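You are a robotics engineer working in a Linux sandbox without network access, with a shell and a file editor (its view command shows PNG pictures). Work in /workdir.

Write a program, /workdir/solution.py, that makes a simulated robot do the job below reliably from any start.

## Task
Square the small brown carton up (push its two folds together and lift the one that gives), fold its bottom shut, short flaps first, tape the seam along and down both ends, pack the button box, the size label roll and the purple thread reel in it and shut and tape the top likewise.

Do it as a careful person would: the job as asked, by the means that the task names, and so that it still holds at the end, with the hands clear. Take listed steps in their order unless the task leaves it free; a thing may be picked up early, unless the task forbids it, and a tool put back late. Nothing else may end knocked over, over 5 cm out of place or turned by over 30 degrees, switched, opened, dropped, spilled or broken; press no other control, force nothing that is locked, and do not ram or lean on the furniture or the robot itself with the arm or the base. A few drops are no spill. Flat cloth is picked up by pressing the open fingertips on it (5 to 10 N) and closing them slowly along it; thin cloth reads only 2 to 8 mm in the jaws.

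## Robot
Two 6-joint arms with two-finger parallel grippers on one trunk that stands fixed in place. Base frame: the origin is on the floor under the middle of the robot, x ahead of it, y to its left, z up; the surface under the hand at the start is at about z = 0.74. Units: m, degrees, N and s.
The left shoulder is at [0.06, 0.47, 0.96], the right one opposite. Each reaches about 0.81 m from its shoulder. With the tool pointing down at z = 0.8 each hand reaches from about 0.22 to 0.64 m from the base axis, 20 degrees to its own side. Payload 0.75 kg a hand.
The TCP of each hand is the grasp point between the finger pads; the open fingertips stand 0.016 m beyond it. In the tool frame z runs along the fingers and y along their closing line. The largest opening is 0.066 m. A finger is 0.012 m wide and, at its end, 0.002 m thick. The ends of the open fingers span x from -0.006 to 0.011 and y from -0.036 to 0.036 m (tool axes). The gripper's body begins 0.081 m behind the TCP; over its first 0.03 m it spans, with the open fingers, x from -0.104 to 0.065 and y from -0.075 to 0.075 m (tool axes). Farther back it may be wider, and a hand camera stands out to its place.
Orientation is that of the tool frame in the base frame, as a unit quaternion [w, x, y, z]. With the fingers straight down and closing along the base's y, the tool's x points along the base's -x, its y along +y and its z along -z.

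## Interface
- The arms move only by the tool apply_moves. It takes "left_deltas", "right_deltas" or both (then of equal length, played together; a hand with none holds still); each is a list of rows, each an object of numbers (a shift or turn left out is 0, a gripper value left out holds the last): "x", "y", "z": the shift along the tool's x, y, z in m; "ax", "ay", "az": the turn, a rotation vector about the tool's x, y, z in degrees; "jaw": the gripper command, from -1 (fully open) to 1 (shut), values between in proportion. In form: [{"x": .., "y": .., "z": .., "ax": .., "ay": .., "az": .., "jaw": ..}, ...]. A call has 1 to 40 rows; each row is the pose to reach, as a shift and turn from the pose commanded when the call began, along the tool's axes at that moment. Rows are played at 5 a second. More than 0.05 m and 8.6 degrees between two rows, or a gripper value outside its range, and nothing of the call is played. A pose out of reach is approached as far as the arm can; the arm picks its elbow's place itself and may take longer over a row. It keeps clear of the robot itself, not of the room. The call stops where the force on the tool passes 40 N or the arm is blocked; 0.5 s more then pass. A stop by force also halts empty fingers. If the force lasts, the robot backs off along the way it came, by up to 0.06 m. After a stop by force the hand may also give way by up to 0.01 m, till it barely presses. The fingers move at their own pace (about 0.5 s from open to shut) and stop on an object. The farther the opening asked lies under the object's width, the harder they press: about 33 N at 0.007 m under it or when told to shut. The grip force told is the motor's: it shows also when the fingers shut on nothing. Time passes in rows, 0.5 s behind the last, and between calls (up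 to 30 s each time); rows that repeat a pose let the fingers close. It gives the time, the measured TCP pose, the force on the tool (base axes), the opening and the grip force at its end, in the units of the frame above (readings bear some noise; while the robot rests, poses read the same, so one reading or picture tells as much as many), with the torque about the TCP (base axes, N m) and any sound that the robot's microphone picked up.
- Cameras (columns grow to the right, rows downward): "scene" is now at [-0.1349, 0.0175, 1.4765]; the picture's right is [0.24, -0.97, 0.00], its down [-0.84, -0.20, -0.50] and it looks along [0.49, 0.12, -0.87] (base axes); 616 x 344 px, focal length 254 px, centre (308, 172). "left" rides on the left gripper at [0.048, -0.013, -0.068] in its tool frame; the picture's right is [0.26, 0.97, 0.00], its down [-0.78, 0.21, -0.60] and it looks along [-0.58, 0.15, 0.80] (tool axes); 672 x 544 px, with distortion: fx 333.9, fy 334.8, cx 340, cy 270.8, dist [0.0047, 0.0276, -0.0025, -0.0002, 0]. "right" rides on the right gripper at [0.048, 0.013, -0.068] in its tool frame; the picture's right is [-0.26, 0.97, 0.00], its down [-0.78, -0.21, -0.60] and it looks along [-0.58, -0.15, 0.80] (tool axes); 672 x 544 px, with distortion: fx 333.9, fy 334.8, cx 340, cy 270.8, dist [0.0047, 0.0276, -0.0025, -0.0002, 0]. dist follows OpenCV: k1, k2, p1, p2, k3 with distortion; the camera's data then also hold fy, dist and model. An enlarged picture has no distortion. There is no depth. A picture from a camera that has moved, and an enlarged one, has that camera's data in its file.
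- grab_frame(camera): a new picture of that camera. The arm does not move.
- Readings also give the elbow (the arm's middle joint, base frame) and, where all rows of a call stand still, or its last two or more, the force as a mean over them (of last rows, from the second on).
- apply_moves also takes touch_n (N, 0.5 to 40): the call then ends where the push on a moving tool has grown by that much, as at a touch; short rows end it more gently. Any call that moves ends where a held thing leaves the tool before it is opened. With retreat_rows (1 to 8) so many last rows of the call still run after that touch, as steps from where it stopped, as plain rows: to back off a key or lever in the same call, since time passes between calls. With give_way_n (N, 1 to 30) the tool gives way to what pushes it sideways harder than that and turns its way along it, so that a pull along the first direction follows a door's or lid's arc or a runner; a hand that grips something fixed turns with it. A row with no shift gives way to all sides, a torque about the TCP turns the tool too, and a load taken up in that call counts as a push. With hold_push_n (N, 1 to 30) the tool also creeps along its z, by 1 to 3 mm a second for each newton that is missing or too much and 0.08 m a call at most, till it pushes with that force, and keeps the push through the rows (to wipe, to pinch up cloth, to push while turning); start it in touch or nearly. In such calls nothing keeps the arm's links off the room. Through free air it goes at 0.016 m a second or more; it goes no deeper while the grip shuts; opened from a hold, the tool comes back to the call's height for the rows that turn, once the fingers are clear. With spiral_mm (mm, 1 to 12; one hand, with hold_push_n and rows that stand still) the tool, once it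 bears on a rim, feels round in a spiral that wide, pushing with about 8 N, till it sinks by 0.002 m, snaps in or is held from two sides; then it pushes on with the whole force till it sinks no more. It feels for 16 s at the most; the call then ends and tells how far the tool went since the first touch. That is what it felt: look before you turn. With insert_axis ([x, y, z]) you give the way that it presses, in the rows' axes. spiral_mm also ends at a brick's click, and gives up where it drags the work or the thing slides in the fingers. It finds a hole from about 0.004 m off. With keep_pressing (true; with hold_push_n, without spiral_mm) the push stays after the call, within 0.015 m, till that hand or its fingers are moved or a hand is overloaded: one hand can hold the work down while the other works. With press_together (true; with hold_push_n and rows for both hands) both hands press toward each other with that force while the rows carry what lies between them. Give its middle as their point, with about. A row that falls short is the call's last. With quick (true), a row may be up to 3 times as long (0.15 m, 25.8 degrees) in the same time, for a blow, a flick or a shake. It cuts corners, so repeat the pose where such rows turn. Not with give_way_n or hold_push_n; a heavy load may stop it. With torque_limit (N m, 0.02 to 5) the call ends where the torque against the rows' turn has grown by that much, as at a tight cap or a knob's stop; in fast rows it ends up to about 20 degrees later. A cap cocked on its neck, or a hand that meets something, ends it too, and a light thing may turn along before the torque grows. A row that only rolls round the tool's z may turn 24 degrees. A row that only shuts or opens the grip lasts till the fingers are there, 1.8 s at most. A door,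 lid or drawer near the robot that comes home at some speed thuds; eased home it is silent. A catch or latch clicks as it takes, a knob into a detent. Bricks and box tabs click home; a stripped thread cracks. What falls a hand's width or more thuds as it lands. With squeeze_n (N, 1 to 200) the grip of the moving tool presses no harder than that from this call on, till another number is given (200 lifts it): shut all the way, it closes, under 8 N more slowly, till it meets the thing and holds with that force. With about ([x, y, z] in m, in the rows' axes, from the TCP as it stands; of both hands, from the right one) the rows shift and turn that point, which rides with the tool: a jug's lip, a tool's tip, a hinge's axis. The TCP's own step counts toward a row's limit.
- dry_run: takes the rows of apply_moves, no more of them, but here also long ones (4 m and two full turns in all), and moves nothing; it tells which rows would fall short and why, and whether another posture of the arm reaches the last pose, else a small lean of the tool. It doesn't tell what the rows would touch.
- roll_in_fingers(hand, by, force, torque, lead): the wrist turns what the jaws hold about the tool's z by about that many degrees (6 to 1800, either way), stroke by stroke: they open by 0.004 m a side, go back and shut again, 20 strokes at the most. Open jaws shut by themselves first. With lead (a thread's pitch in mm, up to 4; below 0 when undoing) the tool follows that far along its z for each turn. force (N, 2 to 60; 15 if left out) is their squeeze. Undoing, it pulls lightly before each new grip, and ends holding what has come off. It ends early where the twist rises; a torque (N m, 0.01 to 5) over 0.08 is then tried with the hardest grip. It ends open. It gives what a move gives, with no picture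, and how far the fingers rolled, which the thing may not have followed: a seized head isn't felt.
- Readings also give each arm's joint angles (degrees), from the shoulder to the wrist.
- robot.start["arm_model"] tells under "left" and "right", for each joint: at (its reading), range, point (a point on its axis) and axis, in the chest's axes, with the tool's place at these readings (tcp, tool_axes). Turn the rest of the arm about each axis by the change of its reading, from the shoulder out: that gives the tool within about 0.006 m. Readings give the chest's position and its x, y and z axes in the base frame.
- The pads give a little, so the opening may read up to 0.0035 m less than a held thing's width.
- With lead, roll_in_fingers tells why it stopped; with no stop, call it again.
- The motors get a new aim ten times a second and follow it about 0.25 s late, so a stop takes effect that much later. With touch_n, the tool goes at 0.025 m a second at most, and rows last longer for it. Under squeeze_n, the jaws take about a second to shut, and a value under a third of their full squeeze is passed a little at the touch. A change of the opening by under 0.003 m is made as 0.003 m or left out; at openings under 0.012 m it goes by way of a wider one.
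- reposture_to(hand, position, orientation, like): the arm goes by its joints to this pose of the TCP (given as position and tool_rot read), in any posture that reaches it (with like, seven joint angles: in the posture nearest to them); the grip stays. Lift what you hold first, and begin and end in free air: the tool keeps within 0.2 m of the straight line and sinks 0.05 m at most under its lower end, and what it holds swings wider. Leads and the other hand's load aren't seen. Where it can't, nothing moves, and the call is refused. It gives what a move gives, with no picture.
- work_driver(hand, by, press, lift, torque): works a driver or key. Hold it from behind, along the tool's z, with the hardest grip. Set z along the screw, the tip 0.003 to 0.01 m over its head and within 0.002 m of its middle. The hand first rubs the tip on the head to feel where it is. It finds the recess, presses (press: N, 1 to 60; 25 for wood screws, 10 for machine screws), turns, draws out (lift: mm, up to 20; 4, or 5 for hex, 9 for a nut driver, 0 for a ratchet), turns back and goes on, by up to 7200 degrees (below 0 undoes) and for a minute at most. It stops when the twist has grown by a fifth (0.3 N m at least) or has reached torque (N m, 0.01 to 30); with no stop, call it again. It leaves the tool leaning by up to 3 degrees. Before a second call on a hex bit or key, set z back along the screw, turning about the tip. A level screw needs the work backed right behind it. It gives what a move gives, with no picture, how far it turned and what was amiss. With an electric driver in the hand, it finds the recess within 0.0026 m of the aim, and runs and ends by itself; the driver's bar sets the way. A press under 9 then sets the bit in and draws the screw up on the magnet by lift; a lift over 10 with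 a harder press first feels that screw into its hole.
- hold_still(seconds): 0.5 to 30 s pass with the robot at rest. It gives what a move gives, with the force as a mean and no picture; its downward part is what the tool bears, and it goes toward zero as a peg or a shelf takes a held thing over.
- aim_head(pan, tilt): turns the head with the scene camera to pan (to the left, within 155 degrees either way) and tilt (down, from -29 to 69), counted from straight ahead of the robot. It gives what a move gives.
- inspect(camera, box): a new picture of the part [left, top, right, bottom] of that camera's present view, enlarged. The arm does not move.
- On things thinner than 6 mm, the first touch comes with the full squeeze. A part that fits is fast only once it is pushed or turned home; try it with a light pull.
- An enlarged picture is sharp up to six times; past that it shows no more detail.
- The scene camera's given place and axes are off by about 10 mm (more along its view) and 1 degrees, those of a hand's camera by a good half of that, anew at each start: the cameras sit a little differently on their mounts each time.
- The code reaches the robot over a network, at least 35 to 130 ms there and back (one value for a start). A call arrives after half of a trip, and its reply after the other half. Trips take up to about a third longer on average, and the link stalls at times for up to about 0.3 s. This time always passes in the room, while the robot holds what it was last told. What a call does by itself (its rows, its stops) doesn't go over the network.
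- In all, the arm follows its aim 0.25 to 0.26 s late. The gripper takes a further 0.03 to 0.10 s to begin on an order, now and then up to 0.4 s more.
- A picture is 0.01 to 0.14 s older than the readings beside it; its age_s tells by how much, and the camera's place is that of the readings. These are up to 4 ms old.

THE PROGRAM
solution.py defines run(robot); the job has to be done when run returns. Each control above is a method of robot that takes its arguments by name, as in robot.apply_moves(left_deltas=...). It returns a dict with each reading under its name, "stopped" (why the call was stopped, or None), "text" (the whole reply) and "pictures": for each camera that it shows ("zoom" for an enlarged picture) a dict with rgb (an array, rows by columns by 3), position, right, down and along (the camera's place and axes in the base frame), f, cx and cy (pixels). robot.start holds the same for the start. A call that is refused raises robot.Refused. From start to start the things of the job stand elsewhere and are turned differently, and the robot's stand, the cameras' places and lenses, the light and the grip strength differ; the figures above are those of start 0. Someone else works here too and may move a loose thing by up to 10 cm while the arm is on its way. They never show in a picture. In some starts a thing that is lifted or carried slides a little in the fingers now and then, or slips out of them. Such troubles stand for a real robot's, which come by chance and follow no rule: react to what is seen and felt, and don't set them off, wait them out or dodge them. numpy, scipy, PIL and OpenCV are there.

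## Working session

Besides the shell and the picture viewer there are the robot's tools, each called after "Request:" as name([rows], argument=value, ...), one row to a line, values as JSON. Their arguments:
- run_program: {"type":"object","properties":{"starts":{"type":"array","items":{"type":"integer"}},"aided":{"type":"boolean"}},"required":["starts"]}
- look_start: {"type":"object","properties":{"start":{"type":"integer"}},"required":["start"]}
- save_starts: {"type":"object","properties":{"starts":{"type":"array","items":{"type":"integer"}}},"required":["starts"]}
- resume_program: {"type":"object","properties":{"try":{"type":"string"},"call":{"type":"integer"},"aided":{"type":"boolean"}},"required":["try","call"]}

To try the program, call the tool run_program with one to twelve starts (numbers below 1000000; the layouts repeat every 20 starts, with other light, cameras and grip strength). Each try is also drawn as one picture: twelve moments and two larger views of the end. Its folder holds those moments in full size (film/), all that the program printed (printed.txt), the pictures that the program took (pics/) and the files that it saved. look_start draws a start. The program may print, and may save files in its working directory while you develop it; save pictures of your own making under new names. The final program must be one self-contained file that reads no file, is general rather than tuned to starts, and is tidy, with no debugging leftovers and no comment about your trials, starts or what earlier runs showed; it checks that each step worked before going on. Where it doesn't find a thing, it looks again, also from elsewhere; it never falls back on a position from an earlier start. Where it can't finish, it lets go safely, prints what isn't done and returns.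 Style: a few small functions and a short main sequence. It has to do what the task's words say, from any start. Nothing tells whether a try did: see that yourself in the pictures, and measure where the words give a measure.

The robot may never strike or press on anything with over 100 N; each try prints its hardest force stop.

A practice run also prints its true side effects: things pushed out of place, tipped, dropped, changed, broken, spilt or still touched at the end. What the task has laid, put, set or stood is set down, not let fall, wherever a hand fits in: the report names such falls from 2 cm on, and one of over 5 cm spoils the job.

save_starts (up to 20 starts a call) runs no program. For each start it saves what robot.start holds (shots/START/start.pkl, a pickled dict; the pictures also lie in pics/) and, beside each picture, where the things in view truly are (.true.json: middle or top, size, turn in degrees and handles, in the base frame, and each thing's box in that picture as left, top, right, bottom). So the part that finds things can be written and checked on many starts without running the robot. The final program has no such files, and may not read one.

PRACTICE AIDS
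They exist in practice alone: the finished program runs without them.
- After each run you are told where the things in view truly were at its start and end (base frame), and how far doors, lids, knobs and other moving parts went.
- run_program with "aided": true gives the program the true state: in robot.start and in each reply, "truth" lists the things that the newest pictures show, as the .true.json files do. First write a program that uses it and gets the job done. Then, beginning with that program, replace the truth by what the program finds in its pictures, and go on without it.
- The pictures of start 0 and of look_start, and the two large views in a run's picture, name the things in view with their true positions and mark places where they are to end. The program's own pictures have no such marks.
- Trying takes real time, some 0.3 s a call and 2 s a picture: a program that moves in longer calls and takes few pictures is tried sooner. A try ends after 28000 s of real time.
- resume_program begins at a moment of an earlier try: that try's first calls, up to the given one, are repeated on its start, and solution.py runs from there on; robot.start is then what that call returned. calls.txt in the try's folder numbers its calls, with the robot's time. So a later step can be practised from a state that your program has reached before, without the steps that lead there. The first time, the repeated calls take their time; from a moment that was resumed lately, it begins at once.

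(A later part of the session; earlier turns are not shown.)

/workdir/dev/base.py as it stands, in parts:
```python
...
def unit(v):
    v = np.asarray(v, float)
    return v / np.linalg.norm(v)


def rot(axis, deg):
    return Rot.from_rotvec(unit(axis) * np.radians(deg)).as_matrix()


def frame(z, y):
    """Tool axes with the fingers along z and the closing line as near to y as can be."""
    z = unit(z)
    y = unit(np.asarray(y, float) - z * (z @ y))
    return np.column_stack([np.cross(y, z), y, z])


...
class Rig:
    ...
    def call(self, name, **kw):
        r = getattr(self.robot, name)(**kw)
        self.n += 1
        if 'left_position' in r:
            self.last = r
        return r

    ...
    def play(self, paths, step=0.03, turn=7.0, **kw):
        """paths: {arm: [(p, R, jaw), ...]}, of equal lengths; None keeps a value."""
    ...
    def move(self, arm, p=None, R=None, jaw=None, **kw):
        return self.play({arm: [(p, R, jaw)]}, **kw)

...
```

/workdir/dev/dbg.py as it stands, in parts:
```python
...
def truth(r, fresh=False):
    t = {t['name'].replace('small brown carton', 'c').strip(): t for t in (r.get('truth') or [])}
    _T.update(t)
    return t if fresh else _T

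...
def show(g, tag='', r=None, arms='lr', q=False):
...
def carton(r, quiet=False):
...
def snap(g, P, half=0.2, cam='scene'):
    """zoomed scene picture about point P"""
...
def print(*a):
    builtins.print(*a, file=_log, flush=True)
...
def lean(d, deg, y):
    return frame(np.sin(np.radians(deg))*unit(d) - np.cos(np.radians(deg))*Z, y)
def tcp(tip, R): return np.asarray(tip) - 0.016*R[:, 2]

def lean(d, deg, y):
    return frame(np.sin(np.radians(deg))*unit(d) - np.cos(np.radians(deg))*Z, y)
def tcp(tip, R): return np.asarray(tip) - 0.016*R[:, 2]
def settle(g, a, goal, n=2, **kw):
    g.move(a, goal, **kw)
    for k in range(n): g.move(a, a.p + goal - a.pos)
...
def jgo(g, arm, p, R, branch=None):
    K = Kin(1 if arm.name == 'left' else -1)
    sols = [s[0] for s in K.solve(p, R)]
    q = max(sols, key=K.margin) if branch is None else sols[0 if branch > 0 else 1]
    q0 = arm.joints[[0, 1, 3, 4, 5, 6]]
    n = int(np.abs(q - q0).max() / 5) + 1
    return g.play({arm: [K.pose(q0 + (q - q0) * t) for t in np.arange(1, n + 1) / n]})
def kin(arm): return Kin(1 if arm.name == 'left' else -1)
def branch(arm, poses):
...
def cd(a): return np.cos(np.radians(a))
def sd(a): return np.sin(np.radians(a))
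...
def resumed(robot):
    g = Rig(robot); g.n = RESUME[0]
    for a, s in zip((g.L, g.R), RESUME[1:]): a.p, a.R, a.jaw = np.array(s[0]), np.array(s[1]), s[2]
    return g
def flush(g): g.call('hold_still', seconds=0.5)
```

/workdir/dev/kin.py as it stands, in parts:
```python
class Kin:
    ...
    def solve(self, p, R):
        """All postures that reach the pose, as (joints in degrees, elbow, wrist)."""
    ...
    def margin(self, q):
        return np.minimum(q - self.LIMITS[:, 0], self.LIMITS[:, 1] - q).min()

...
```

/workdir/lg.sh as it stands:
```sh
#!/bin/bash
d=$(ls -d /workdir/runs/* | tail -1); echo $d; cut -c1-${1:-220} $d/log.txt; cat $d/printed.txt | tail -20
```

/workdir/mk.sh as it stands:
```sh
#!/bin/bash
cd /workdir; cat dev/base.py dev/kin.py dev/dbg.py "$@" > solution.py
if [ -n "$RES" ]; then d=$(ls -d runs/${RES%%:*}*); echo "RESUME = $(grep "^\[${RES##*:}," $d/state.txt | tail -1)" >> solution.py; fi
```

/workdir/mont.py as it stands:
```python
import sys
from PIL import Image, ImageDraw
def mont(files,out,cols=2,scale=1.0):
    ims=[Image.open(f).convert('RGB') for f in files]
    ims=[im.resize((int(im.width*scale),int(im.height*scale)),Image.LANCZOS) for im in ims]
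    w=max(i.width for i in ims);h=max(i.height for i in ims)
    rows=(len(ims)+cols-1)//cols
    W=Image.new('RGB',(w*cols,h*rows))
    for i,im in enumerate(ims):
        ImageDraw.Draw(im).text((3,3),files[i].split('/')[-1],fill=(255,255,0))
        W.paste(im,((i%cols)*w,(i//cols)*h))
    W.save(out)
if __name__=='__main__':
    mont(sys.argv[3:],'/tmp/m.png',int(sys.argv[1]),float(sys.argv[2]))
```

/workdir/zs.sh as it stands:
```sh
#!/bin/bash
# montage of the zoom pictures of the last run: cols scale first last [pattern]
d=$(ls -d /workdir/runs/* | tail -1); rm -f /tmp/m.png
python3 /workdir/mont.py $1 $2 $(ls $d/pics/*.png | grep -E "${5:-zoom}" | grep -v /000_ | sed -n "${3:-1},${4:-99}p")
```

View /tmp/m.png

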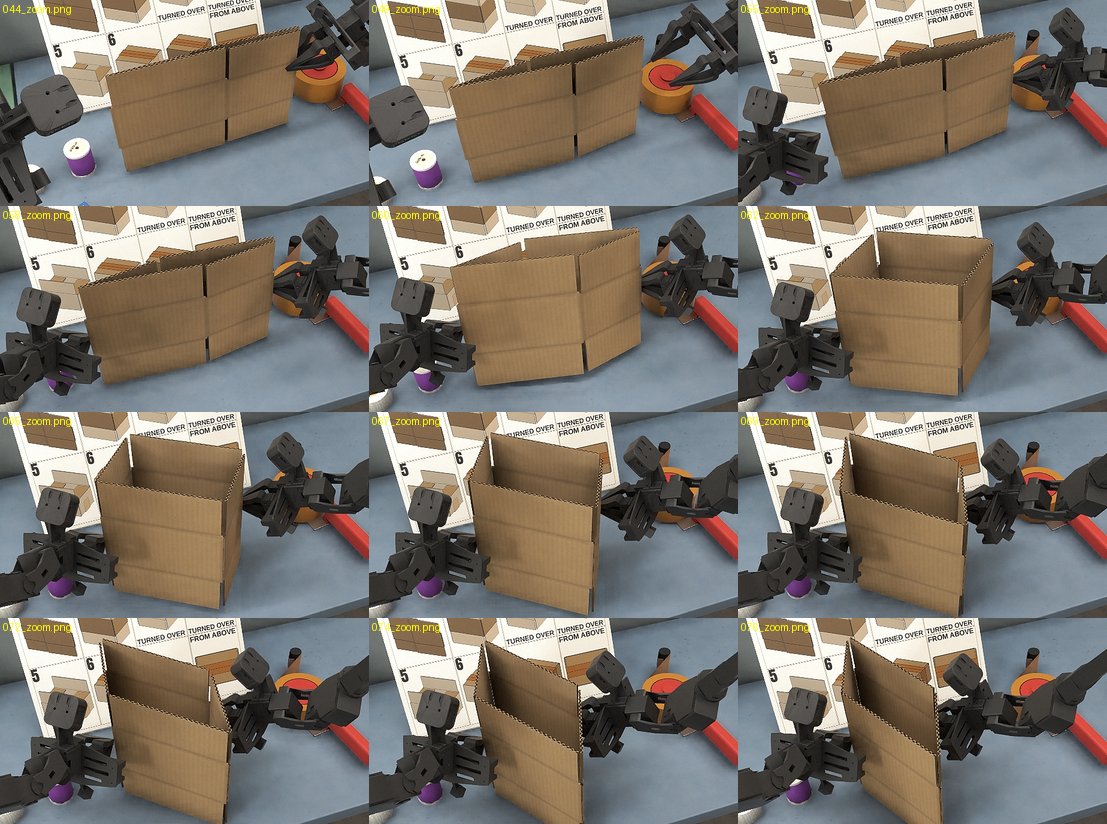

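```bash
cd /workdir; cat >> dev/dbg.py <<'EOF'
def tube(g):
    """centre, u, v of the standing tube from the truth"""
    t = truth(g.last); c = np.array(t['c']['centre']); b = np.array(t['c back wall']['centre'])
    u = rot(Z, t['c']['yaw']) @ X
    m = (c + b) / 2; v = np.cross(Z, u)
    return m, u, v * np.sign(v @ (b - c))
EOF
cat > dev/e15.py <<'EOF'

def run(robot):
    g = resumed(robot)
    snap(g, [0.45, -0.15, 0.85], 0.3)
    d = unit(g.R.pos - g.L.pos)
    for k in range(2):
        g.play({g.L: [(g.L.p - 0.015*d,)], g.R: [(g.R.p + 0.025*d,)]}, step=0.003); show(g, 'release'); carton(g.last)
    g.call('hold_still', seconds=5); snap(g, [0.45, -0.15, 0.85], 0.3)
    g.play({g.L: [(g.L.p - 0.03*d + 0.05*Z,), (g.L.p - 0.05*d + 0.2*Z,)], g.R: [(g.R.p + 0.03*d + 0.05*Z,), (g.R.p + 0.05*d + 0.2*Z,)]})
    m, u, v = tube(g); print(m, u, v)
    # pinch the right (near) short flap and turn the tube
    P = m + 0.095*u; P[2] = 0.945
    goal = np.array([0.47, -0.15, m[2]]); ug = rot(Z, -30) @ X
    ang = np.degrees(np.arctan2(np.cross(u, ug)[2], u @ ug)); print('turn', ang)
    best = None
    for name, off, nrm in (('R', 0.095*u, u), ('B', 0.0645*v, v), ('F', -0.0645*v, v)):
        for s in (1, -1):
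            for ln in (-30, 0, 30):
                R0 = rot(nrm, ln) @ frame(-Z, s*nrm)
                path = [(m + (goal - m)*t + rot(Z, ang*t) @ off + (0.945 - m[2])*Z, rot(Z, ang*t) @ R0) for t in np.linspace(0, 1, 9)]
                qs = [kin(g.R).solve(p + 0.03*Z, R) for p, R in path]
                if all(qs):
                    q = np.degrees(np.unwrap(np.radians([x[0][0] for x in qs]), axis=0))
                    sc = min(kin(g.R).margin(x) for x in q) - abs(ln)*0.3
                    if best is None or sc > best[0]: best = (sc, name, s, ln, path)
    print(best[:4]); path = best[4]
    p, R = path[0]
    jgo(g, g.R, p + 0.06*Z, R, 1); g.move(g.R, jaw=-1); settle(g, g.R, p, 1, step=0.01); show(g, 'over', arms='r', q=True)
    g.play({g.R: [(None, None, j) for j in np.linspace(-0.8, 1, 8)]}); show(g, 'pinch', arms='r'); snap(g, m, 0.3)
    off = g.R.p - p + 0.004*Z
    g.play({g.R: [(p + off, R) for p, R in path]}, turn=5); show(g, 'turned', arms='r', q=True); snap(g, m, 0.3)
    g.move(g.R, g.R.p - 0.004*Z); g.play({g.R: [(None, None, j) for j in np.linspace(0.7, -0.5, 6)]}); g.move(g.R, g.R.p + 0.08*Z); snap(g, m, 0.3)
    flush(g)
EOF
RES=026:57 ./mk.sh dev/e15.py
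```

```text
(no output)
```

Request:
resume_program(try="026_start6", call=57, aided=true)

```text
start 6: the program ran to its end; ended at 127 s after 20 calls; force stops 0; side effects: none; picture: runs/027_start6/film.png
truly, at the start (base frame, m): small brown carton middle [0.477, -0.115, 0.742], turned -90.0 degrees; button box middle [0.369, 0.05, 0.756], turned -152.0 degrees; small brown carton inside top [0.435, -0.115, 0.808], turned -90.0 degrees; size label roll middle [0.498, 0.131, 0.755], turned 73.0 degrees; purple thread reel middle [0.507, 0.04, 0.769], turned -40.0 degrees; small brown carton left bottom flap middle [0.4, -0.085, 0.748], turned to 0.0 degrees (shut 90.0, open 0.0); small brown carton front bottom flap middle [0.396, -0.115, 0.742], turned to 0.0 degrees (shut 90.0, open 0.0); small brown carton back bottom flap middle [0.396, -0.245, 0.75], turned to 0.0 degrees (shut 90.0, open 0.0); green thumb knob middle [0.449, 0.21, 0.757], turned -90.0 degrees; small brown carton left wall middle [0.477, -0.085, 0.748], turned to 2.0 degrees (shut 90.0, open 0.0); blue thumb knob middle [0.501, 0.21, 0.757], turned -90.0 degrees; tension spring middle [0.449, 0.26, 0.757], turned -90.0 degrees; small brown carton back wall middle [0.477, -0.245, 0.75], turned to 178.0 degrees (shut 90.0, open 0.0); tension spring middle [0.501, 0.26, 0.757], turned -90.0 degrees; yellow thumb knob middle [0.553, 0.21, 0.757], turned -90.0 degrees; spring peg board middle [0.527, 0.235, 0.747], turned -90.0 degrees
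truly, at the end (base frame, m): small brown carton middle [0.432, -0.204, 0.854], turned -28.0 degrees; button box middle [0.369, 0.05, 0.756], turned -152.0 degrees; small brown carton inside top [0.464, -0.145, 0.896], turned -28.0 degrees; size label roll middle [0.498, 0.131, 0.755], turned 73.0 degrees; purple thread reel middle [0.507, 0.04, 0.769], turned -40.0 degrees; small brown carton front bottom flap middle [0.432, -0.205, 0.935], turned to -1.0 degrees (shut 90.0, open 0.0); small brown carton left bottom flap middle [0.392, -0.109, 0.931], turned to 0.1 degrees (shut 90.0, open 0.0); small brown carton right bottom flap middle [0.562, -0.2, 0.931], turned to 0.2 degrees (shut 90.0, open 0.0); small brown carton back bottom flap middle [0.522, -0.105, 0.935], turned to 0.0 degrees (shut 90.0, open 0.0); small brown carton left wall middle [0.392, -0.109, 0.854], turned to 75.4 degrees (shut 90.0, open 0.0); small brown carton right wall middle [0.563, -0.2, 0.854], turned to 75.4 degrees (shut 90.0, open 0.0); small brown carton back wall middle [0.522, -0.105, 0.854], turned to 104.6 degrees (shut 90.0, open 0.0); small brown carton front top flap middle [0.433, -0.203, 0.773], turned to 1.3 degrees (shut 90.0, open 0.0); small brown carton left top flap middle [0.392, -0.109, 0.777], turned to 0.0 degrees (shut 90.0, open 0.0); small brown carton right top flap middle [0.563, -0.201, 0.777], turned to -1.3 degrees (shut 90.0, open 0.0); small brown carton back top flap middle [0.521, -0.105, 0.773], turned to 1.2 degrees (shut 90.0, open 0.0)
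truly, parts that move: small brown carton left bottom flap turns from 90 (shut) to 0 (open) degrees: 0 at the start, 0 to 0.1 on the way, 0.1 at the end; small brown carton front bottom flap turns from 90 (shut) to 0 (open) degrees: 0 at the start, -1 to 0 on the way, -1 at the end; small brown carton back bottom flap turns from 90 (shut) to 0 (open) degrees: 0 at the start, 0 to 0 on the way, 0 at the end; small brown carton left wall turns from 90 (shut) to 0 (open) degrees: 2 at the start, 2 to 125.3 on the way, 75.4 at the end; small brown carton back wall turns from 90 (shut) to 0 (open) degrees: 178 at the start, 54.7 to 178 on the way, 104.6 at the end; small brown carton right wall turns from 90 (shut) to 0 (open) degrees: 2 at the start, 2 to 125.3 on the way, 75.4 at the end; small brown carton right bottom flap turns from 90 (shut) to 0 (open) degrees: 0.2 at the start, 0.2 to 0.2 on the way, 0.2 at the end; small brown carton right top flap turns from 90 (shut) to 0 (open) degrees: -0 at the start, -1.7 to -0 on the way, -1.3 at the end
```

```bash
cd /workdir; ./lg.sh 260; ./zs.sh 3 0.6 1 12
```

```text
/workdir/runs/027_start6
     carton [0.412, -0.14, 0.857] yaw -132.0 tilt 91 z [0.806, 0.908];batf=0.9 baw=54.7 lw=125.3 rtf=-1.4 rw=125.3
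#60 release |L 493 -48 838 e -1 1 -12 F 8 -10 -7 w0 |R 503 -254 848 e 2 1 -2 F 5 2 -4 w0
     carton [0.407, -0.13, 0.854] yaw -130.0 tilt 90 z [0.806, 0.902];batf=0.9 baw=68.8 lw=111.2 rtf=-1.4 rw=111.2
#61 release |L 490 -35 838 e -4 -1 -12 F 8 -10 -6 w0 |R 502 -279 845 e 0 2 -5 F 6 2 -8 w0
     carton [0.409, -0.122, 0.854] yaw -124.0 tilt 90 z [0.806, 0.902];batf=0.9 baw=88.5 lw=91.5 rtf=-1.4 rw=91.5
     carton [0.409, -0.121, 0.854] yaw -124.0 tilt 90 z [0.806, 0.902];batf=0.8 baw=89.1 lw=90.9 rtf=-1.3 rw=90.9
[ 0.4625 -0.1575  0.854 ] [-0.52991926 -0.8480481   0.        ] [ 0.8480481  -0.52991926  0.        ]
turn 91.99999999999999
(np.float64(40.48306893677754), 'F', -1, 0)
#68 over |R 408 -124 944 e 2 -1 3 F 2 1 3 w66 q 45 28 72 0 80 -13
#69 pinch |R 408 -124 941 e 1 -1 0 F 1 0 1 w2
     carton [0.413, -0.117, 0.854] yaw -121.0 tilt 90 z [0.806, 0.902];batf=1.2 baw=102.5 fbof=-1.0 lw=77.5 rtf=-1.3 rw=77.5
#71 turned |R 434 -205 944 e -3 1 -1 F -10 -6 -3 w2 q 35 22 82 0 76 -114
     carton [0.429, -0.203, 0.858] yaw -29.0 tilt 91 z [0.808, 0.908];batf=1.2 baw=104.0 fbof=-1.0 ftf=1.3 lw=76.0 rtf=-1.3 rw=76.0
     carton [0.432, -0.204, 0.854] yaw -28.0 tilt 90 z [0.806, 0.902];batf=1.2 baw=104.6 fbof=-1.0 ftf=1.3 lw=75.4 rtf=-1.3 rw=75.4
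```

View /tmp/m.png

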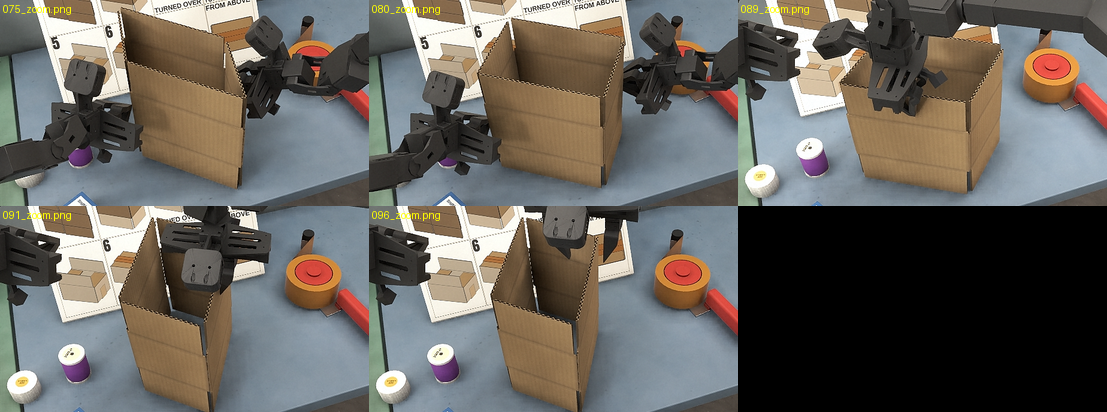

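```bash
cd /workdir
cat >> dev/dbg.py <<'EOF'
def place(g, goal, yaw, names='RBFL', zg=0.945):
    m, u, v = tube(g); ug = rot(Z, yaw) @ X; goal = np.array([*goal, m[2]])
    ang = np.degrees(np.arctan2(np.cross(u, ug)[2], u @ ug)); t = truth(g.last)
    best = None
    for name, wall in (('R', 'right'), ('B', 'back'), ('F', ''), ('L', 'left')):
        if name not in names: continue
        off = np.array(t[('c %s wall' % wall) if wall else 'c']['centre']) - m; off[2] = 0
        nrm = u if name in 'RL' else v
        for s in (1, -1):
            for ln in (-30, 0, 30):
                R0 = rot(nrm, ln) @ frame(-Z, s*nrm)
                path = [(m + (goal - m)*k + rot(Z, ang*k) @ off + (zg - m[2])*Z, rot(Z, ang*k) @ R0) for k in np.linspace(0, 1, 9)]
                qs = [kin(g.R).solve(p + 0.03*Z, R) for p, R in path]
                if all(qs):
                    q = np.degrees(np.unwrap(np.radians([x[0][0] for x in qs]), axis=0))
                    sc = min(kin(g.R).margin(x) for x in q) - abs(ln)*0.3
                    if best is None or sc > best[0]: best = (sc, name, s, ln, path)
    print('place', best[:4], ang); path = best[4]
    p, R = path[0]
    jgo(g, g.R, p + 0.06*Z, R, 1); g.move(g.R, jaw=-1); settle(g, g.R, p, 1, step=0.01)
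    g.play({g.R: [(None, None, j) for j in np.linspace(-0.8, 1, 8)]})
    off = g.R.p - p + 0.004*Z
    g.play({g.R: [(p + off, R) for p, R in path]}, turn=5)
    g.move(g.R, g.R.p - 0.004*Z); g.play({g.R: [(None, None, j) for j in np.linspace(0.7, -0.5, 6)]}); g.move(g.R, g.R.p + 0.08*Z)
EOF
cat > dev/e16.py <<'EOF'

def run(robot):
    g = resumed(robot)
    snap(g, [0.45, -0.15, 0.85], 0.3)
    place(g, (0.45, -0.14), -90); snap(g, [0.45, -0.15, 0.9], 0.3)
    t = truth(g.last); m, u, v = tube(g)
    H = {g.L: np.array(t['c left wall']['centre']), g.R: np.array(t['c right wall']['centre'])}
    n0 = rot(Z, t['c left wall']['now'] - 90) @ u
    N = {g.L: n0, g.R: -n0}
    def at(a, th, lam=None, r=0.045):
        n = N[a]; h = H[a] + 0.044*Z
        lam = np.interp(th, [0, 90, 140], [45, 35, 15]) if lam is None else lam
        R = lean(n, lam, n * (1 if a is g.L else -1) * -1)
        return tcp(h + r*(cd(th)*Z + sd(th)*n) + 0.004*(sd(th)*Z - cd(th)*n), R), R, 1
    for a in (g.R, g.L):
        p, R, _ = at(a, -25); print(R[:, 0]); b = branch(a, [at(a, th) for th in (-25, 0, 90, 140)])
        g.move(a, jaw=1); jgo(g, a, p + 0.08*Z - 0.02*N[a], R, b); settle(g, a, p, 1)
    off = {a: a.p - at(a, -25)[0] for a in N}
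    show(g, 'ready', q=True); snap(g, m + 0.05*Z, 0.25)
    def arc(t0, t1):
        g.play({a: [(at(a, th)[0] + off[a], at(a, th)[1]) for th in np.linspace(t0, t1, 2 + abs(t1 - t0)//6)] for a in N})
        show(g, 'arc %d' % t1); snap(g, m + 0.05*Z, 0.25)
    for t0, t1 in ((-25, 30), (30, 60), (60, 95), (95, 20), (20, 120), (120, 140), (140, 60)):
        arc(t0, t1)
    g.call('hold_still', seconds=10); snap(g, m + 0.05*Z, 0.25)
    flush(g)
EOF
RES=027:64 ./mk.sh dev/e16.py; sed -n 58,68p runs/027*/calls.txt
```

```text
58 88.7 s grab_frame
59 88.8 s inspect
60 91.2 s apply_moves
61 93.7 s apply_moves
62 99.4 s hold_still
63 99.5 s inspect
64 102.1 s apply_moves
65 108.5 s apply_moves
66 110.5 s apply_moves
67 112.3 s apply_moves
68 113.2 s apply_moves
```

Request:
resume_program(try="027_start6", call=64, aided=true)

```text
start 6: the program ran to its end; ended at 167 s after 38 calls; force stops 0; side effects: parcel back bottom is still touched; parcel right bottom is still touched; picture: runs/028_start6/film.png
truly, at the start (base frame, m): small brown carton middle [0.477, -0.115, 0.742], turned -90.0 degrees; button box middle [0.369, 0.05, 0.756], turned -152.0 degrees; small brown carton inside top [0.435, -0.115, 0.808], turned -90.0 degrees; size label roll middle [0.498, 0.131, 0.755], turned 73.0 degrees; purple thread reel middle [0.507, 0.04, 0.769], turned -40.0 degrees; small brown carton left bottom flap middle [0.4, -0.085, 0.748], turned to 0.0 degrees (shut 90.0, open 0.0); small brown carton front bottom flap middle [0.396, -0.115, 0.742], turned to 0.0 degrees (shut 90.0, open 0.0); small brown carton back bottom flap middle [0.396, -0.245, 0.75], turned to 0.0 degrees (shut 90.0, open 0.0); green thumb knob middle [0.449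, 0.21, 0.757], turned -90.0 degrees; small brown carton left wall middle [0.477, -0.085, 0.748], turned to 2.0 degrees (shut 90.0, open 0.0); blue thumb knob middle [0.501, 0.21, 0.757], turned -90.0 degrees; tension spring middle [0.449, 0.26, 0.757], turned -90.0 degrees; small brown carton back wall middle [0.477, -0.245, 0.75], turned to 178.0 degrees (shut 90.0, open 0.0); tension spring middle [0.501, 0.26, 0.757], turned -90.0 degrees; yellow thumb knob middle [0.553, 0.21, 0.757], turned -90.0 degrees; spring peg board middle [0.527, 0.235, 0.747], turned -90.0 degrees
truly, at the end (base frame, m): small brown carton middle [0.343, -0.164, 0.854], turned -27.0 degrees; button box middle [0.369, 0.05, 0.756], turned -152.0 degrees; small brown carton inside top [0.374, -0.104, 0.896], turned -27.0 degrees; size label roll middle [0.498, 0.131, 0.755], turned 73.0 degrees; purple thread reel middle [0.507, 0.04, 0.769], turned -40.0 degrees; small brown carton back bottom flap middle [0.465, -0.109, 0.935], turned to 0.0 degrees (shut 90.0, open 0.0); small brown carton right bottom flap middle [0.489, -0.181, 0.932], turned to 1.6 degrees (shut 90.0, open 0.0); small brown carton right wall middle [0.489, -0.182, 0.854], turned to 50.3 degrees (shut 90.0, open 0.0); small brown carton back wall middle [0.465, -0.109, 0.854], turned to 129.7 degrees (shut 90.0, open 0.0); small brown carton left bottom flap middle [0.319, -0.092, 0.931], turned to 1.3 degrees (shut 90.0, open 0.0); small brown carton front bottom flap middle [0.343, -0.163, 0.935], turned to 0.1 degrees (shut 90.0, open 0.0); small brown carton right top flap middle [0.49, -0.183, 0.777], turned to -1.3 degrees (shut 90.0, open 0.0); small brown carton left wall middle [0.319, -0.091, 0.854],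 turned to 50.3 degrees (shut 90.0, open 0.0); small brown carton back top flap middle [0.465, -0.109, 0.773], turned to 0.0 degrees (shut 90.0, open 0.0); small brown carton front top flap middle [0.344, -0.164, 0.773], turned to 0.2 degrees (shut 90.0, open 0.0); small brown carton left top flap middle [0.319, -0.091, 0.776], turned to 0.0 degrees (shut 90.0, open 0.0)
truly, parts that move: small brown carton left bottom flap turns from 90 (shut) to 0 (open) degrees: 0 at the start, 0 to 3.4 on the way, 1.3 at the end; small brown carton front bottom flap turns from 90 (shut) to 0 (open) degrees: 0 at the start, -1.1 to 2.6 on the way, 0.1 at the end; small brown carton back bottom flap turns from 90 (shut) to 0 (open) degrees: 0 at the start, 0 to 0 on the way, 0 at the end; small brown carton left wall turns from 90 (shut) to 0 (open) degrees: 2 at the start, 2 to 125.3 on the way, 50.3 at the end; small brown carton back wall turns from 90 (shut) to 0 (open) degrees: 178 at the start, 54.7 to 178 on the way, 129.7 at the end; small brown carton left top flap turns from 90 (shut) to 0 (open) degrees: 0 at the start, 0 to 0 on the way, 0 at the end; small brown carton right wall turns from 90 (shut) to 0 (open) degrees: 125.2 at the start, 35.8 to 125.3 on the way, 50.3 at the end; small brown carton right top flap turns from 90 (shut) to 0 (open) degrees: -1.4 at the start, -1.4 to -1.3 on the way, -1.3 at the end
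```

```bash
cd /workdir; ./lg.sh 260; ./zs.sh 3 0.6 1 12
```

```text
/workdir/runs/028_start6
     carton [0.41, -0.116, 0.854] yaw -122.0 tilt 90 z [0.806, 0.902];batf=0.8 baw=97.4 lw=82.6 rtf=-1.3 rw=82.6
place (np.float64(49.82891584454866), 'F', -1, 30) 32.0
     carton [0.385, -0.134, 0.854] yaw -89.0 tilt 90 z [0.806, 0.902];batf=0.8 baw=103.9 ftf=1.6 lw=76.1 rtf=-1.3 rw=76.1
[-0.97476119  0.22325012  0.        ]
branches [ 47. -38.]
[-0.97476119  0.22325012  0.        ]
NO IK [2, 3]
NO IK [2, 3]
branches [22.  9.]
#84 ready |L 459 -19 948 e 3 2 7 F 2 -1 3 w0 q 39 46 52 45 66 13 |R 444 -278 946 e 1 -1 3 F 1 -1 2 w0 q 9 8 114 55 53 -12
     carton [0.385, -0.134, 0.854] yaw -89.0 tilt 90 z [0.806, 0.902];batf=0.8 baw=103.9 ftf=1.6 lw=76.1 rtf=-1.3 rw=76.1
#86 arc 30 |L 451 -57 945 e 5 6 2 F -15 17 -3 w0 |R 452 -241 945 e -1 -5 -1 F -8 -4 0 w0
     carton [0.372, -0.132, 0.854] yaw -67.0 tilt 90 z [0.806, 0.902];batf=0.7 baw=126.1 ftf=1.2 lbof=3.4 lw=53.9 rbof=3.1 rtf=-1.3 rw=53.9
#88 arc 60 |L 446 -75 932 e 4 6 3 F -7 9 1 w0 |R 457 -222 932 e 0 -5 0 F -8 -5 0 w0
     carton [0.372, -0.134, 0.854] yaw -49.0 tilt 90 z [0.806, 0.902];baw=142.4 lbof=2.2 lw=37.6 rbof=2.2 rtf=-1.3 rw=37.6
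STOP short
#90 arc 95 |L 446 -76 931 e 0 0 0 F -8 8 0 w0 |R 456 -219 928 e 0 0 0 F -8 -4 0 w0
    left hand out of reach, approached as far as the arm can: row 2 (row 2: the arm is stretched; short by 0.005 m and 1.0 degrees)
     carton [0.371, -0.135, 0.854] yaw -46.0 tilt 90 z [0.806, 0.902];baw=142.4 lbof=1.3 lw=37.6 rbof=2.0 rtf=-1.3 rw=37.6
STOP short
#92 arc 20 |L 445 -75 928 e 0 0 0 F -1 3 2 w0 |R 458 -214 918 e 0 0 0 F -8 -5 0 w0
    left hand out of reach, approached as far as the arm can: row 1 (row 1: the arm is stretched; short by 0.012 m and 2.0 degrees)
     carton [0.372, -0.133, 0.854] yaw -44.0 tilt 90 z [0.806, 0.902];baw=144.2 lbof=1.3 lw=35.8 rbof=1.7 rtf=-1.3 rw=35.8
STOP short
#94 arc 120 |L 440 -81 927 e 0 0 0 F -5 5 1 w0 |R 457 -214 926 e 0 0 0 F -6 -4 0 w0
    left hand out of reach, approached as far as the arm can: row 10 (row 10: the arm is stretched; short by 0.005 m and 1.0 degrees)
     carton [0.347, -0.162, 0.854] yaw -29.0 tilt 90 z [0.806, 0.902];baw=131.5 lbof=1.3 lw=48.5 rbof=1.5 rtf=-1.3 rw=48.5
STOP short
#96 arc 140 |L 439 -81 926 e 0 0 0 F -1 1 2 w0 |R 458 -211 915 e 0 0 0 F -8 -4 0 w0
    left hand out of reach, approached as far as the arm can: row 1 (row 1: the arm is stretched; short by 0.012 m and 4.0 degrees)
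     carton [0.344, -0.162, 0.854] yaw -28.0 tilt 90 z [0.806, 0.902];baw=130.6 lbof=1.3 lw=49.4 rbof=1.5 rtf=-1.3 rw=49.4
STOP short
#98 arc 60 |L 439 -80 924 e 0 0 0 F -3 4 2 w0 |R 457 -213 905 e 0 0 0 F -9 -4 0 w0
    left hand out of reach, approached as far as the arm can: row 1 (row 1: the arm is stretched; short by 0.011 m and 5.0 degrees)
     carton [0.343, -0.163, 0.854] yaw -28.0 tilt 90 z [0.806, 0.902];baw=129.4 lbof=1.3 lw=50.6 rbof=1.6 rtf=-1.3 rw=50.6
     carton [0.343, -0.164, 0.854] yaw -27.0 tilt 90 z [0.806, 0.902];baw=129.7 lbof=1.3 lw=50.3 rbof=1.6 rtf=-1.3 rw=50.3
```

View /tmp/m.png

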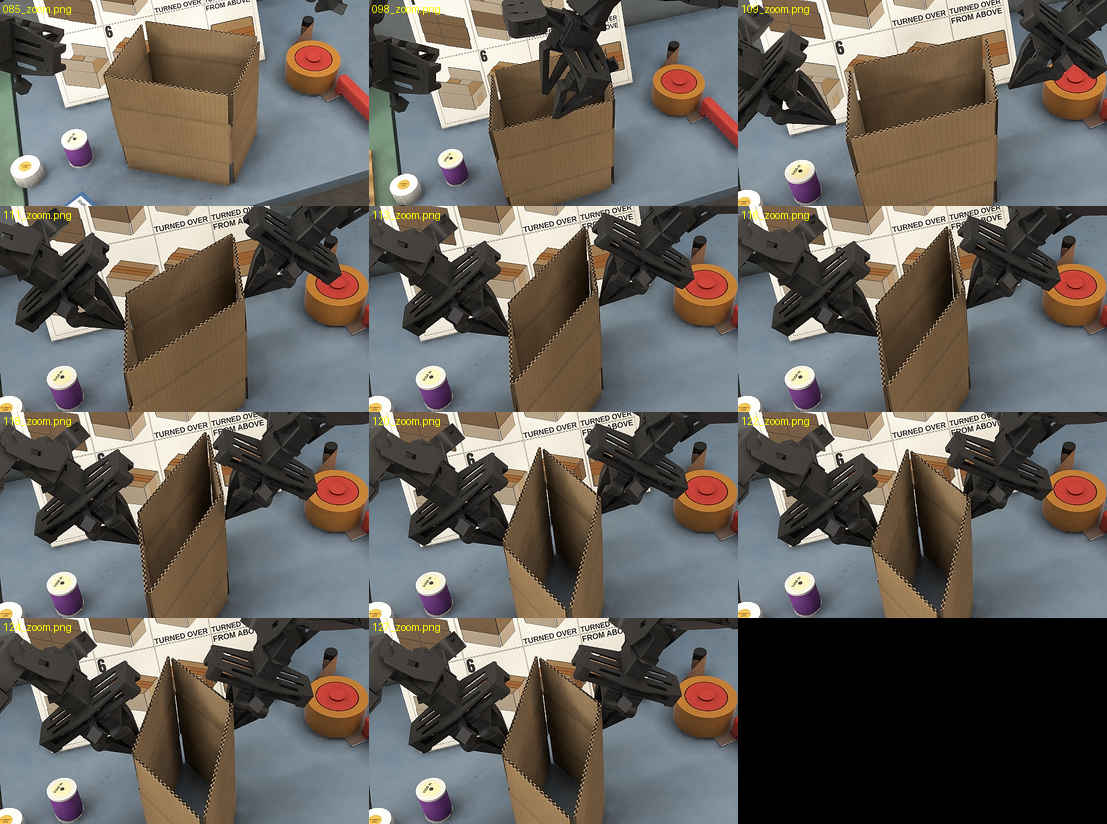

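```bash
cd /workdir
cat > dev/e17.py <<'EOF'

def run(robot):
    g = resumed(robot)
    P = [0.45, -0.15, 0.85]
    snap(g, P, 0.3)
    d = unit(g.R.pos - g.L.pos)
    for k in range(3):
        g.call('hold_still', seconds=10); show(g, 'hold'); carton(g.last)
    pl, pr = g.L.p, g.R.p
    def release():
        g.play({g.L: [(pl - 0.035*d,)], g.R: [(pr + 0.085*d,)]}, step=0.005); show(g, 'release'); carton(g.last)
        for k in range(3):
            g.call('hold_still', seconds=8); carton(g.last)
        snap(g, P, 0.3)
    release()
    for e in (0.012, 0.03):
        g.play({g.L: [(pl,)], g.R: [(pr - e*d,)]}, step=0.005); show(g, 'push'); snap(g, P, 0.3)
        g.call('hold_still', seconds=10); carton(g.last)
        release()
    flush(g)
EOF
RES=026:57 ./mk.sh dev/e17.py
```

```text
(no output)
```

Request:
resume_program(try="026_start6", call=57, aided=true)

```text
start 6: the program ran to its end; ended at 245 s after 27 calls; force stops 0; side effects: none; picture: runs/029_start6/film.png
truly, at the start (base frame, m): small brown carton middle [0.477, -0.115, 0.742], turned -90.0 degrees; button box middle [0.369, 0.05, 0.756], turned -152.0 degrees; small brown carton inside top [0.435, -0.115, 0.808], turned -90.0 degrees; size label roll middle [0.498, 0.131, 0.755], turned 73.0 degrees; purple thread reel middle [0.507, 0.04, 0.769], turned -40.0 degrees; small brown carton left bottom flap middle [0.4, -0.085, 0.748], turned to 0.0 degrees (shut 90.0, open 0.0); small brown carton front bottom flap middle [0.396, -0.115, 0.742], turned to 0.0 degrees (shut 90.0, open 0.0); small brown carton back bottom flap middle [0.396, -0.245, 0.75], turned to 0.0 degrees (shut 90.0, open 0.0); green thumb knob middle [0.449, 0.21, 0.757], turned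 -90.0 degrees; small brown carton left wall middle [0.477, -0.085, 0.748], turned to 2.0 degrees (shut 90.0, open 0.0); blue thumb knob middle [0.501, 0.21, 0.757], turned -90.0 degrees; tension spring middle [0.449, 0.26, 0.757], turned -90.0 degrees; small brown carton back wall middle [0.477, -0.245, 0.75], turned to 178.0 degrees (shut 90.0, open 0.0); tension spring middle [0.501, 0.26, 0.757], turned -90.0 degrees; yellow thumb knob middle [0.553, 0.21, 0.757], turned -90.0 degrees; spring peg board middle [0.527, 0.235, 0.747], turned -90.0 degrees
truly, at the end (base frame, m): small brown carton middle [0.399, -0.122, 0.854], turned -134.0 degrees; button box middle [0.369, 0.05, 0.756], turned -152.0 degrees; small brown carton inside top [0.447, -0.168, 0.896], turned -134.0 degrees; size label roll middle [0.498, 0.131, 0.755], turned 73.0 degrees; purple thread reel middle [0.507, 0.04, 0.769], turned -40.0 degrees; small brown carton left wall middle [0.517, -0.095, 0.854], turned to 93.9 degrees (shut 90.0, open 0.0); small brown carton left top flap middle [0.517, -0.095, 0.777], turned to 0.0 degrees (shut 90.0, open 0.0); small brown carton back wall middle [0.502, -0.208, 0.854], turned to 86.1 degrees (shut 90.0, open 0.0); small brown carton left bottom flap middle [0.517, -0.095, 0.931], turned to 0.1 degrees (shut 90.0, open 0.0); small brown carton back top flap middle [0.501, -0.208, 0.773], turned to 0.7 degrees (shut 90.0, open 0.0); small brown carton back bottom flap middle [0.502, -0.208, 0.935], turned to 0.0 degrees (shut 90.0, open 0.0); small brown carton right wall middle [0.383, -0.235, 0.854], turned to 93.9 degrees (shut 90.0, open 0.0); small brown carton front top flap middle [0.399, -0.122, 0.773], turned to 0.2 degrees (shut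 90.0, open 0.0); small brown carton right top flap middle [0.383, -0.236, 0.777], turned to -1.3 degrees (shut 90.0, open 0.0); small brown carton right bottom flap middle [0.383, -0.235, 0.931], turned to 0.1 degrees (shut 90.0, open 0.0); small brown carton front bottom flap middle [0.399, -0.122, 0.935], turned to -0.1 degrees (shut 90.0, open 0.0)
truly, parts that move: small brown carton left bottom flap turns from 90 (shut) to 0 (open) degrees: 0 at the start, 0 to 0.1 on the way, 0.1 at the end; small brown carton front bottom flap turns from 90 (shut) to 0 (open) degrees: 0 at the start, -0.1 to 0 on the way, -0.1 at the end; small brown carton back bottom flap turns from 90 (shut) to 0 (open) degrees: 0 at the start, 0 to 0 on the way, 0 at the end; small brown carton left wall turns from 90 (shut) to 0 (open) degrees: 2 at the start, 2 to 131.3 on the way, 93.9 at the end; small brown carton back wall turns from 90 (shut) to 0 (open) degrees: 178 at the start, 48.7 to 178 on the way, 86.1 at the end; small brown carton left top flap turns from 90 (shut) to 0 (open) degrees: 0 at the start, 0 to 0 on the way, 0 at the end; small brown carton right wall turns from 90 (shut) to 0 (open) degrees: 125.2 at the start, 89.2 to 131.3 on the way, 93.9 at the end; small brown carton right top flap turns from 90 (shut) to 0 (open) degrees: -1.4 at the start, -1.4 to -1.3 on the way, -1.3 at the end
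```

```bash
cd /workdir; ./lg.sh 160; ./zs.sh 3 0.6 1 12
```

```text
/workdir/runs/029_start6
     carton [0.412, -0.14, 0.857] yaw -132.0 tilt 91 z [0.806, 0.908];batf=0.9 baw=54.7 lw=125.3 rtf=-1.4 rw=125.3
#60 hold |L 501 -55 850 e 7 8 0 F -3 6 2 w0 |R 504 -236 851 e 2 -5 1 F -3 -4 3 w0
     carton [0.41, -0.138, 0.854] yaw -133.0 tilt 90 z [0.806, 0.902];batf=0.8 baw=54.5 lw=125.5 rtf=-1.4 rw=125.5
#61 hold |L 501 -56 850 e 6 7 0 F -2 5 1 w0 |R 504 -235 851 e 3 -5 1 F -2 -2 3 w0
     carton [0.408, -0.138, 0.854] yaw -134.0 tilt 90 z [0.806, 0.902];batf=0.8 baw=54.4 lw=125.6 rtf=-1.3 rw=125.6
#62 hold |L 501 -57 850 e 6 7 0 F 0 4 1 w0 |R 504 -234 851 e 3 -4 0 F -1 -3 2 w0
     carton [0.408, -0.138, 0.854] yaw -134.0 tilt 90 z [0.806, 0.902];batf=0.8 baw=54.1 lw=125.9 rtf=-1.3 rw=125.9
#63 release |L 489 -31 838 e -5 -2 -12 F 8 -10 -7 w0 |R 502 -312 846 e 0 3 -5 F 6 1 -7 w0
     carton [0.407, -0.127, 0.854] yaw -125.0 tilt 90 z [0.806, 0.902];batf=0.8 baw=90.8 lw=89.2 rtf=-1.3 rw=89.2
     carton [0.407, -0.127, 0.854] yaw -125.0 tilt 90 z [0.806, 0.902];batf=0.8 baw=90.8 lw=89.2 rtf=-1.3 rw=89.2
     carton [0.407, -0.127, 0.854] yaw -125.0 tilt 90 z [0.806, 0.902];batf=0.8 baw=90.8 lw=89.2 rtf=-1.3 rw=89.2
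     carton [0.407, -0.127, 0.854] yaw -125.0 tilt 90 z [0.806, 0.902];batf=0.8 baw=90.8 lw=89.2 rtf=-1.3 rw=89.2
     carton [0.407, -0.127, 0.854] yaw -125.0 tilt 90 z [0.806, 0.902];batf=0.8 baw=90.8 lw=89.2 rtf=-1.3 rw=89.2
#68 push |L 502 -55 852 e 8 9 2 F -7 11 4 w0 |R 502 -224 850 e 0 -6 0 F -6 -4 5 w0
     carton [0.4, -0.13, 0.854] yaw -137.0 tilt 90 z [0.806, 0.902];batf=0.8 baw=53.4 lw=126.6 rtf=-1.3 rw=126.6
     carton [0.4, -0.132, 0.854] yaw -137.0 tilt 90 z [0.806, 0.902];batf=0.8 baw=52.0 lw=128.0 rtf=-1.3 rw=128.0
#71 release |L 490 -30 838 e -4 -2 -12 F 7 -10 -7 w0 |R 502 -313 846 e 0 2 -4 F 6 2 -7 w0
     carton [0.398, -0.126, 0.854] yaw -132.0 tilt 90 z [0.806, 0.902];batf=0.8 baw=89.0 lw=91.0 rtf=-1.3 rw=91.0
     carton [0.398, -0.126, 0.854] yaw -132.0 tilt 90 z [0.806, 0.902];batf=0.8 baw=89.0 lw=91.0 rtf=-1.3 rw=91.0
     carton [0.398, -0.126, 0.854] yaw -132.0 tilt 90 z [0.806, 0.902];batf=0.8 baw=89.0 lw=91.0 rtf=-1.3 rw=91.0
     carton [0.398, -0.126, 0.854] yaw -132.0 tilt 90 z [0.806, 0.902];batf=0.8 baw=89.0 lw=91.0 rtf=-1.3 rw=91.0
     carton [0.398, -0.126, 0.854] yaw -132.0 tilt 90 z [0.806, 0.902];batf=0.8 baw=89.0 lw=91.0 rtf=-1.3 rw=91.0
#76 push |L 505 -52 852 e 10 12 2 F -6 10 4 w0 |R 501 -205 852 e 0 -4 2 F -7 -7 6 w0
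     carton [0.395, -0.115, 0.854] yaw -145.0 tilt 90 z [0.806, 0.902];batf=0.7 baw=49.9 lw=130.2 rtf=-1.3 rw=130.1
     carton [0.395, -0.115, 0.854] yaw -145.0 tilt 90 z [0.806, 0.902];batf=0.7 baw=48.7 lw=131.3 rtf=-1.3 rw=131.3
#79 release |L 489 -31 838 e -5 -2 -12 F 7 -10 -7 w0 |R 502 -312 846 e 0 3 -5 F 6 1 -6 w0
     carton [0.399, -0.122, 0.854] yaw -134.0 tilt 90 z [0.806, 0.902];batf=0.7 baw=86.1 lw=93.9 rtf=-1.3 rw=93.9
     carton [0.399, -0.122, 0.854] yaw -134.0 tilt 90 z [0.806, 0.902];batf=0.7 baw=86.1 lw=93.9 rtf=-1.3 rw=93.9
     carton [0.399, -0.122, 0.854] yaw -134.0 tilt 90 z [0.806, 0.902];batf=0.7 baw=86.1 lw=93.9 rtf=-1.3 rw=93.9
     carton [0.399, -0.122, 0.854] yaw -134.0 tilt 90 z [0.806, 0.902];batf=0.7 baw=86.1 lw=93.9 rtf=-1.3 rw=93.9
     carton [0.399, -0.122, 0.854] yaw -134.0 tilt 90 z [0.806, 0.902];batf=0.7 baw=86.1 lw=93.9 rtf=-1.3 rw=93.9
```

```bash
cd /workdir
python3 - <<'EOF'
s=open('dev/e16.py').read()
s=s.replace("    place(g, (0.45, -0.14), -90)","    d = unit(g.R.pos - g.L.pos)\n    g.play({g.L: [(g.L.p - 0.03*d + 0.05*Z,), (g.L.p - 0.05*d + 0.2*Z,)], g.R: [(g.R.p + 0.02*d + 0.05*Z,), (g.R.p + 0.02*d + 0.2*Z,)]}); carton(g.last)\n    place(g, (0.43, -0.10), -90); g.move(g.R, g.R.p - 0.15*Y)")
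s=s.replace("[45, 35, 15]","[50, 40, 20]").replace("r=0.045","r=0.05")
s=s.replace("((-25, 30), (30, 60), (60, 95), (95, 20), (20, 120), (120, 140), (140, 60))","((-25, 10), (10, 30), (30, 60), (60, 95), (95, 20), (20, 125))")
s=s.replace("    g.call('hold_still', seconds=10); snap","    g.call('hold_still', seconds=20); carton(g.last); arc(125, 60); g.call('hold_still', seconds=10); snap")
open('dev/e18.py','w').write(s)
EOF
RES=029:67 ./mk.sh dev/e18.py
```

```text
(no output)
```

Request:
resume_program(try="029_start6", call=67, aided=true)

```text
start 6: the program ran to its end; ended at 245 s after 41 calls; force stops 0; side effects: parcel is still touched; parcel back is still touched; picture: runs/030_start6/film.png
truly, at the start (base frame, m): small brown carton middle [0.477, -0.115, 0.742], turned -90.0 degrees; button box middle [0.369, 0.05, 0.756], turned -152.0 degrees; small brown carton inside top [0.435, -0.115, 0.808], turned -90.0 degrees; size label roll middle [0.498, 0.131, 0.755], turned 73.0 degrees; purple thread reel middle [0.507, 0.04, 0.769], turned -40.0 degrees; small brown carton left bottom flap middle [0.4, -0.085, 0.748], turned to 0.0 degrees (shut 90.0, open 0.0); small brown carton front bottom flap middle [0.396, -0.115, 0.742], turned to 0.0 degrees (shut 90.0, open 0.0); small brown carton back bottom flap middle [0.396, -0.245, 0.75], turned to 0.0 degrees (shut 90.0, open 0.0); green thumb knob middle [0.449, 0.21, 0.757], turned -90.0 degrees; small brown carton left wall middle [0.477, -0.085, 0.748], turned to 2.0 degrees (shut 90.0, open 0.0); blue thumb knob middle [0.501, 0.21, 0.757], turned -90.0 degrees; tension spring middle [0.449, 0.26, 0.757], turned -90.0 degrees; small brown carton back wall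 middle [0.477, -0.245, 0.75], turned to 178.0 degrees (shut 90.0, open 0.0); tension spring middle [0.501, 0.26, 0.757], turned -90.0 degrees; yellow thumb knob middle [0.553, 0.21, 0.757], turned -90.0 degrees; spring peg board middle [0.527, 0.235, 0.747], turned -90.0 degrees
truly, at the end (base frame, m): small brown carton middle [0.394, -0.156, 0.867], turned -7.0 degrees; button box middle [0.369, 0.05, 0.756], turned -152.0 degrees; size label roll middle [0.498, 0.131, 0.755], turned 73.0 degrees; purple thread reel middle [0.507, 0.04, 0.769], turned -40.0 degrees; small brown carton front bottom flap middle [0.397, -0.157, 0.949], turned to 0.2 degrees (shut 90.0, open 0.0); small brown carton back bottom flap middle [0.495, -0.067, 0.946], turned to 0.1 degrees (shut 90.0, open 0.0); small brown carton back wall middle [0.493, -0.066, 0.865], turned to 131.6 degrees (shut 90.0, open 0.0); small brown carton left bottom flap middle [0.351, -0.099, 0.947], turned to 1.2 degrees (shut 90.0, open 0.0); small brown carton left wall middle [0.348, -0.098, 0.87], turned to 48.4 degrees (shut 90.0, open 0.0); small brown carton right bottom flap middle [0.541, -0.125, 0.94], turned to 1.1 degrees (shut 90.0, open 0.0); small brown carton right wall middle [0.539, -0.124, 0.863], turned to 48.4 degrees (shut 90.0, open 0.0); small brown carton front top flap middle [0.391, -0.156, 0.786], turned to -1.5 degrees (shut 90.0, open 0.0); small brown carton back top flap middle [0.49, -0.065, 0.784], turned to -1.2 degrees (shut 90.0, open 0.0); small brown carton left top flap middle [0.345, -0.097, 0.793], turned to 0.0 degrees (shut 90.0, open 0.0); small brown carton right top flap middle [0.537, -0.124, 0.785], turned to -1.2 degrees (shut 90.0, open 0.0); green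 thumb knob middle [0.449, 0.21, 0.757], turned -90.0 degrees
truly, parts that move: small brown carton left bottom flap turns from 90 (shut) to 0 (open) degrees: 0 at the start, 0 to 3.1 on the way, 1.2 at the end; small brown carton front bottom flap turns from 90 (shut) to 0 (open) degrees: 0 at the start, -1.3 to 2.7 on the way, 0.2 at the end; small brown carton back bottom flap turns from 90 (shut) to 0 (open) degrees: 0 at the start, 0 to 0.1 on the way, 0.1 at the end; small brown carton left wall turns from 90 (shut) to 0 (open) degrees: 2 at the start, 2 to 125.9 on the way, 48.4 at the end; small brown carton back wall turns from 90 (shut) to 0 (open) degrees: 178 at the start, 54.1 to 178 on the way, 131.6 at the end; small brown carton left top flap turns from 90 (shut) to 0 (open) degrees: 0 at the start, 0 to 0 on the way, 0 at the end; small brown carton right wall turns from 90 (shut) to 0 (open) degrees: 125.2 at the start, 27.2 to 125.9 on the way, 48.4 at the end; small brown carton right top flap turns from 90 (shut) to 0 (open) degrees: -1.4 at the start, -1.4 to -1.2 on the way, -1.2 at the end
```

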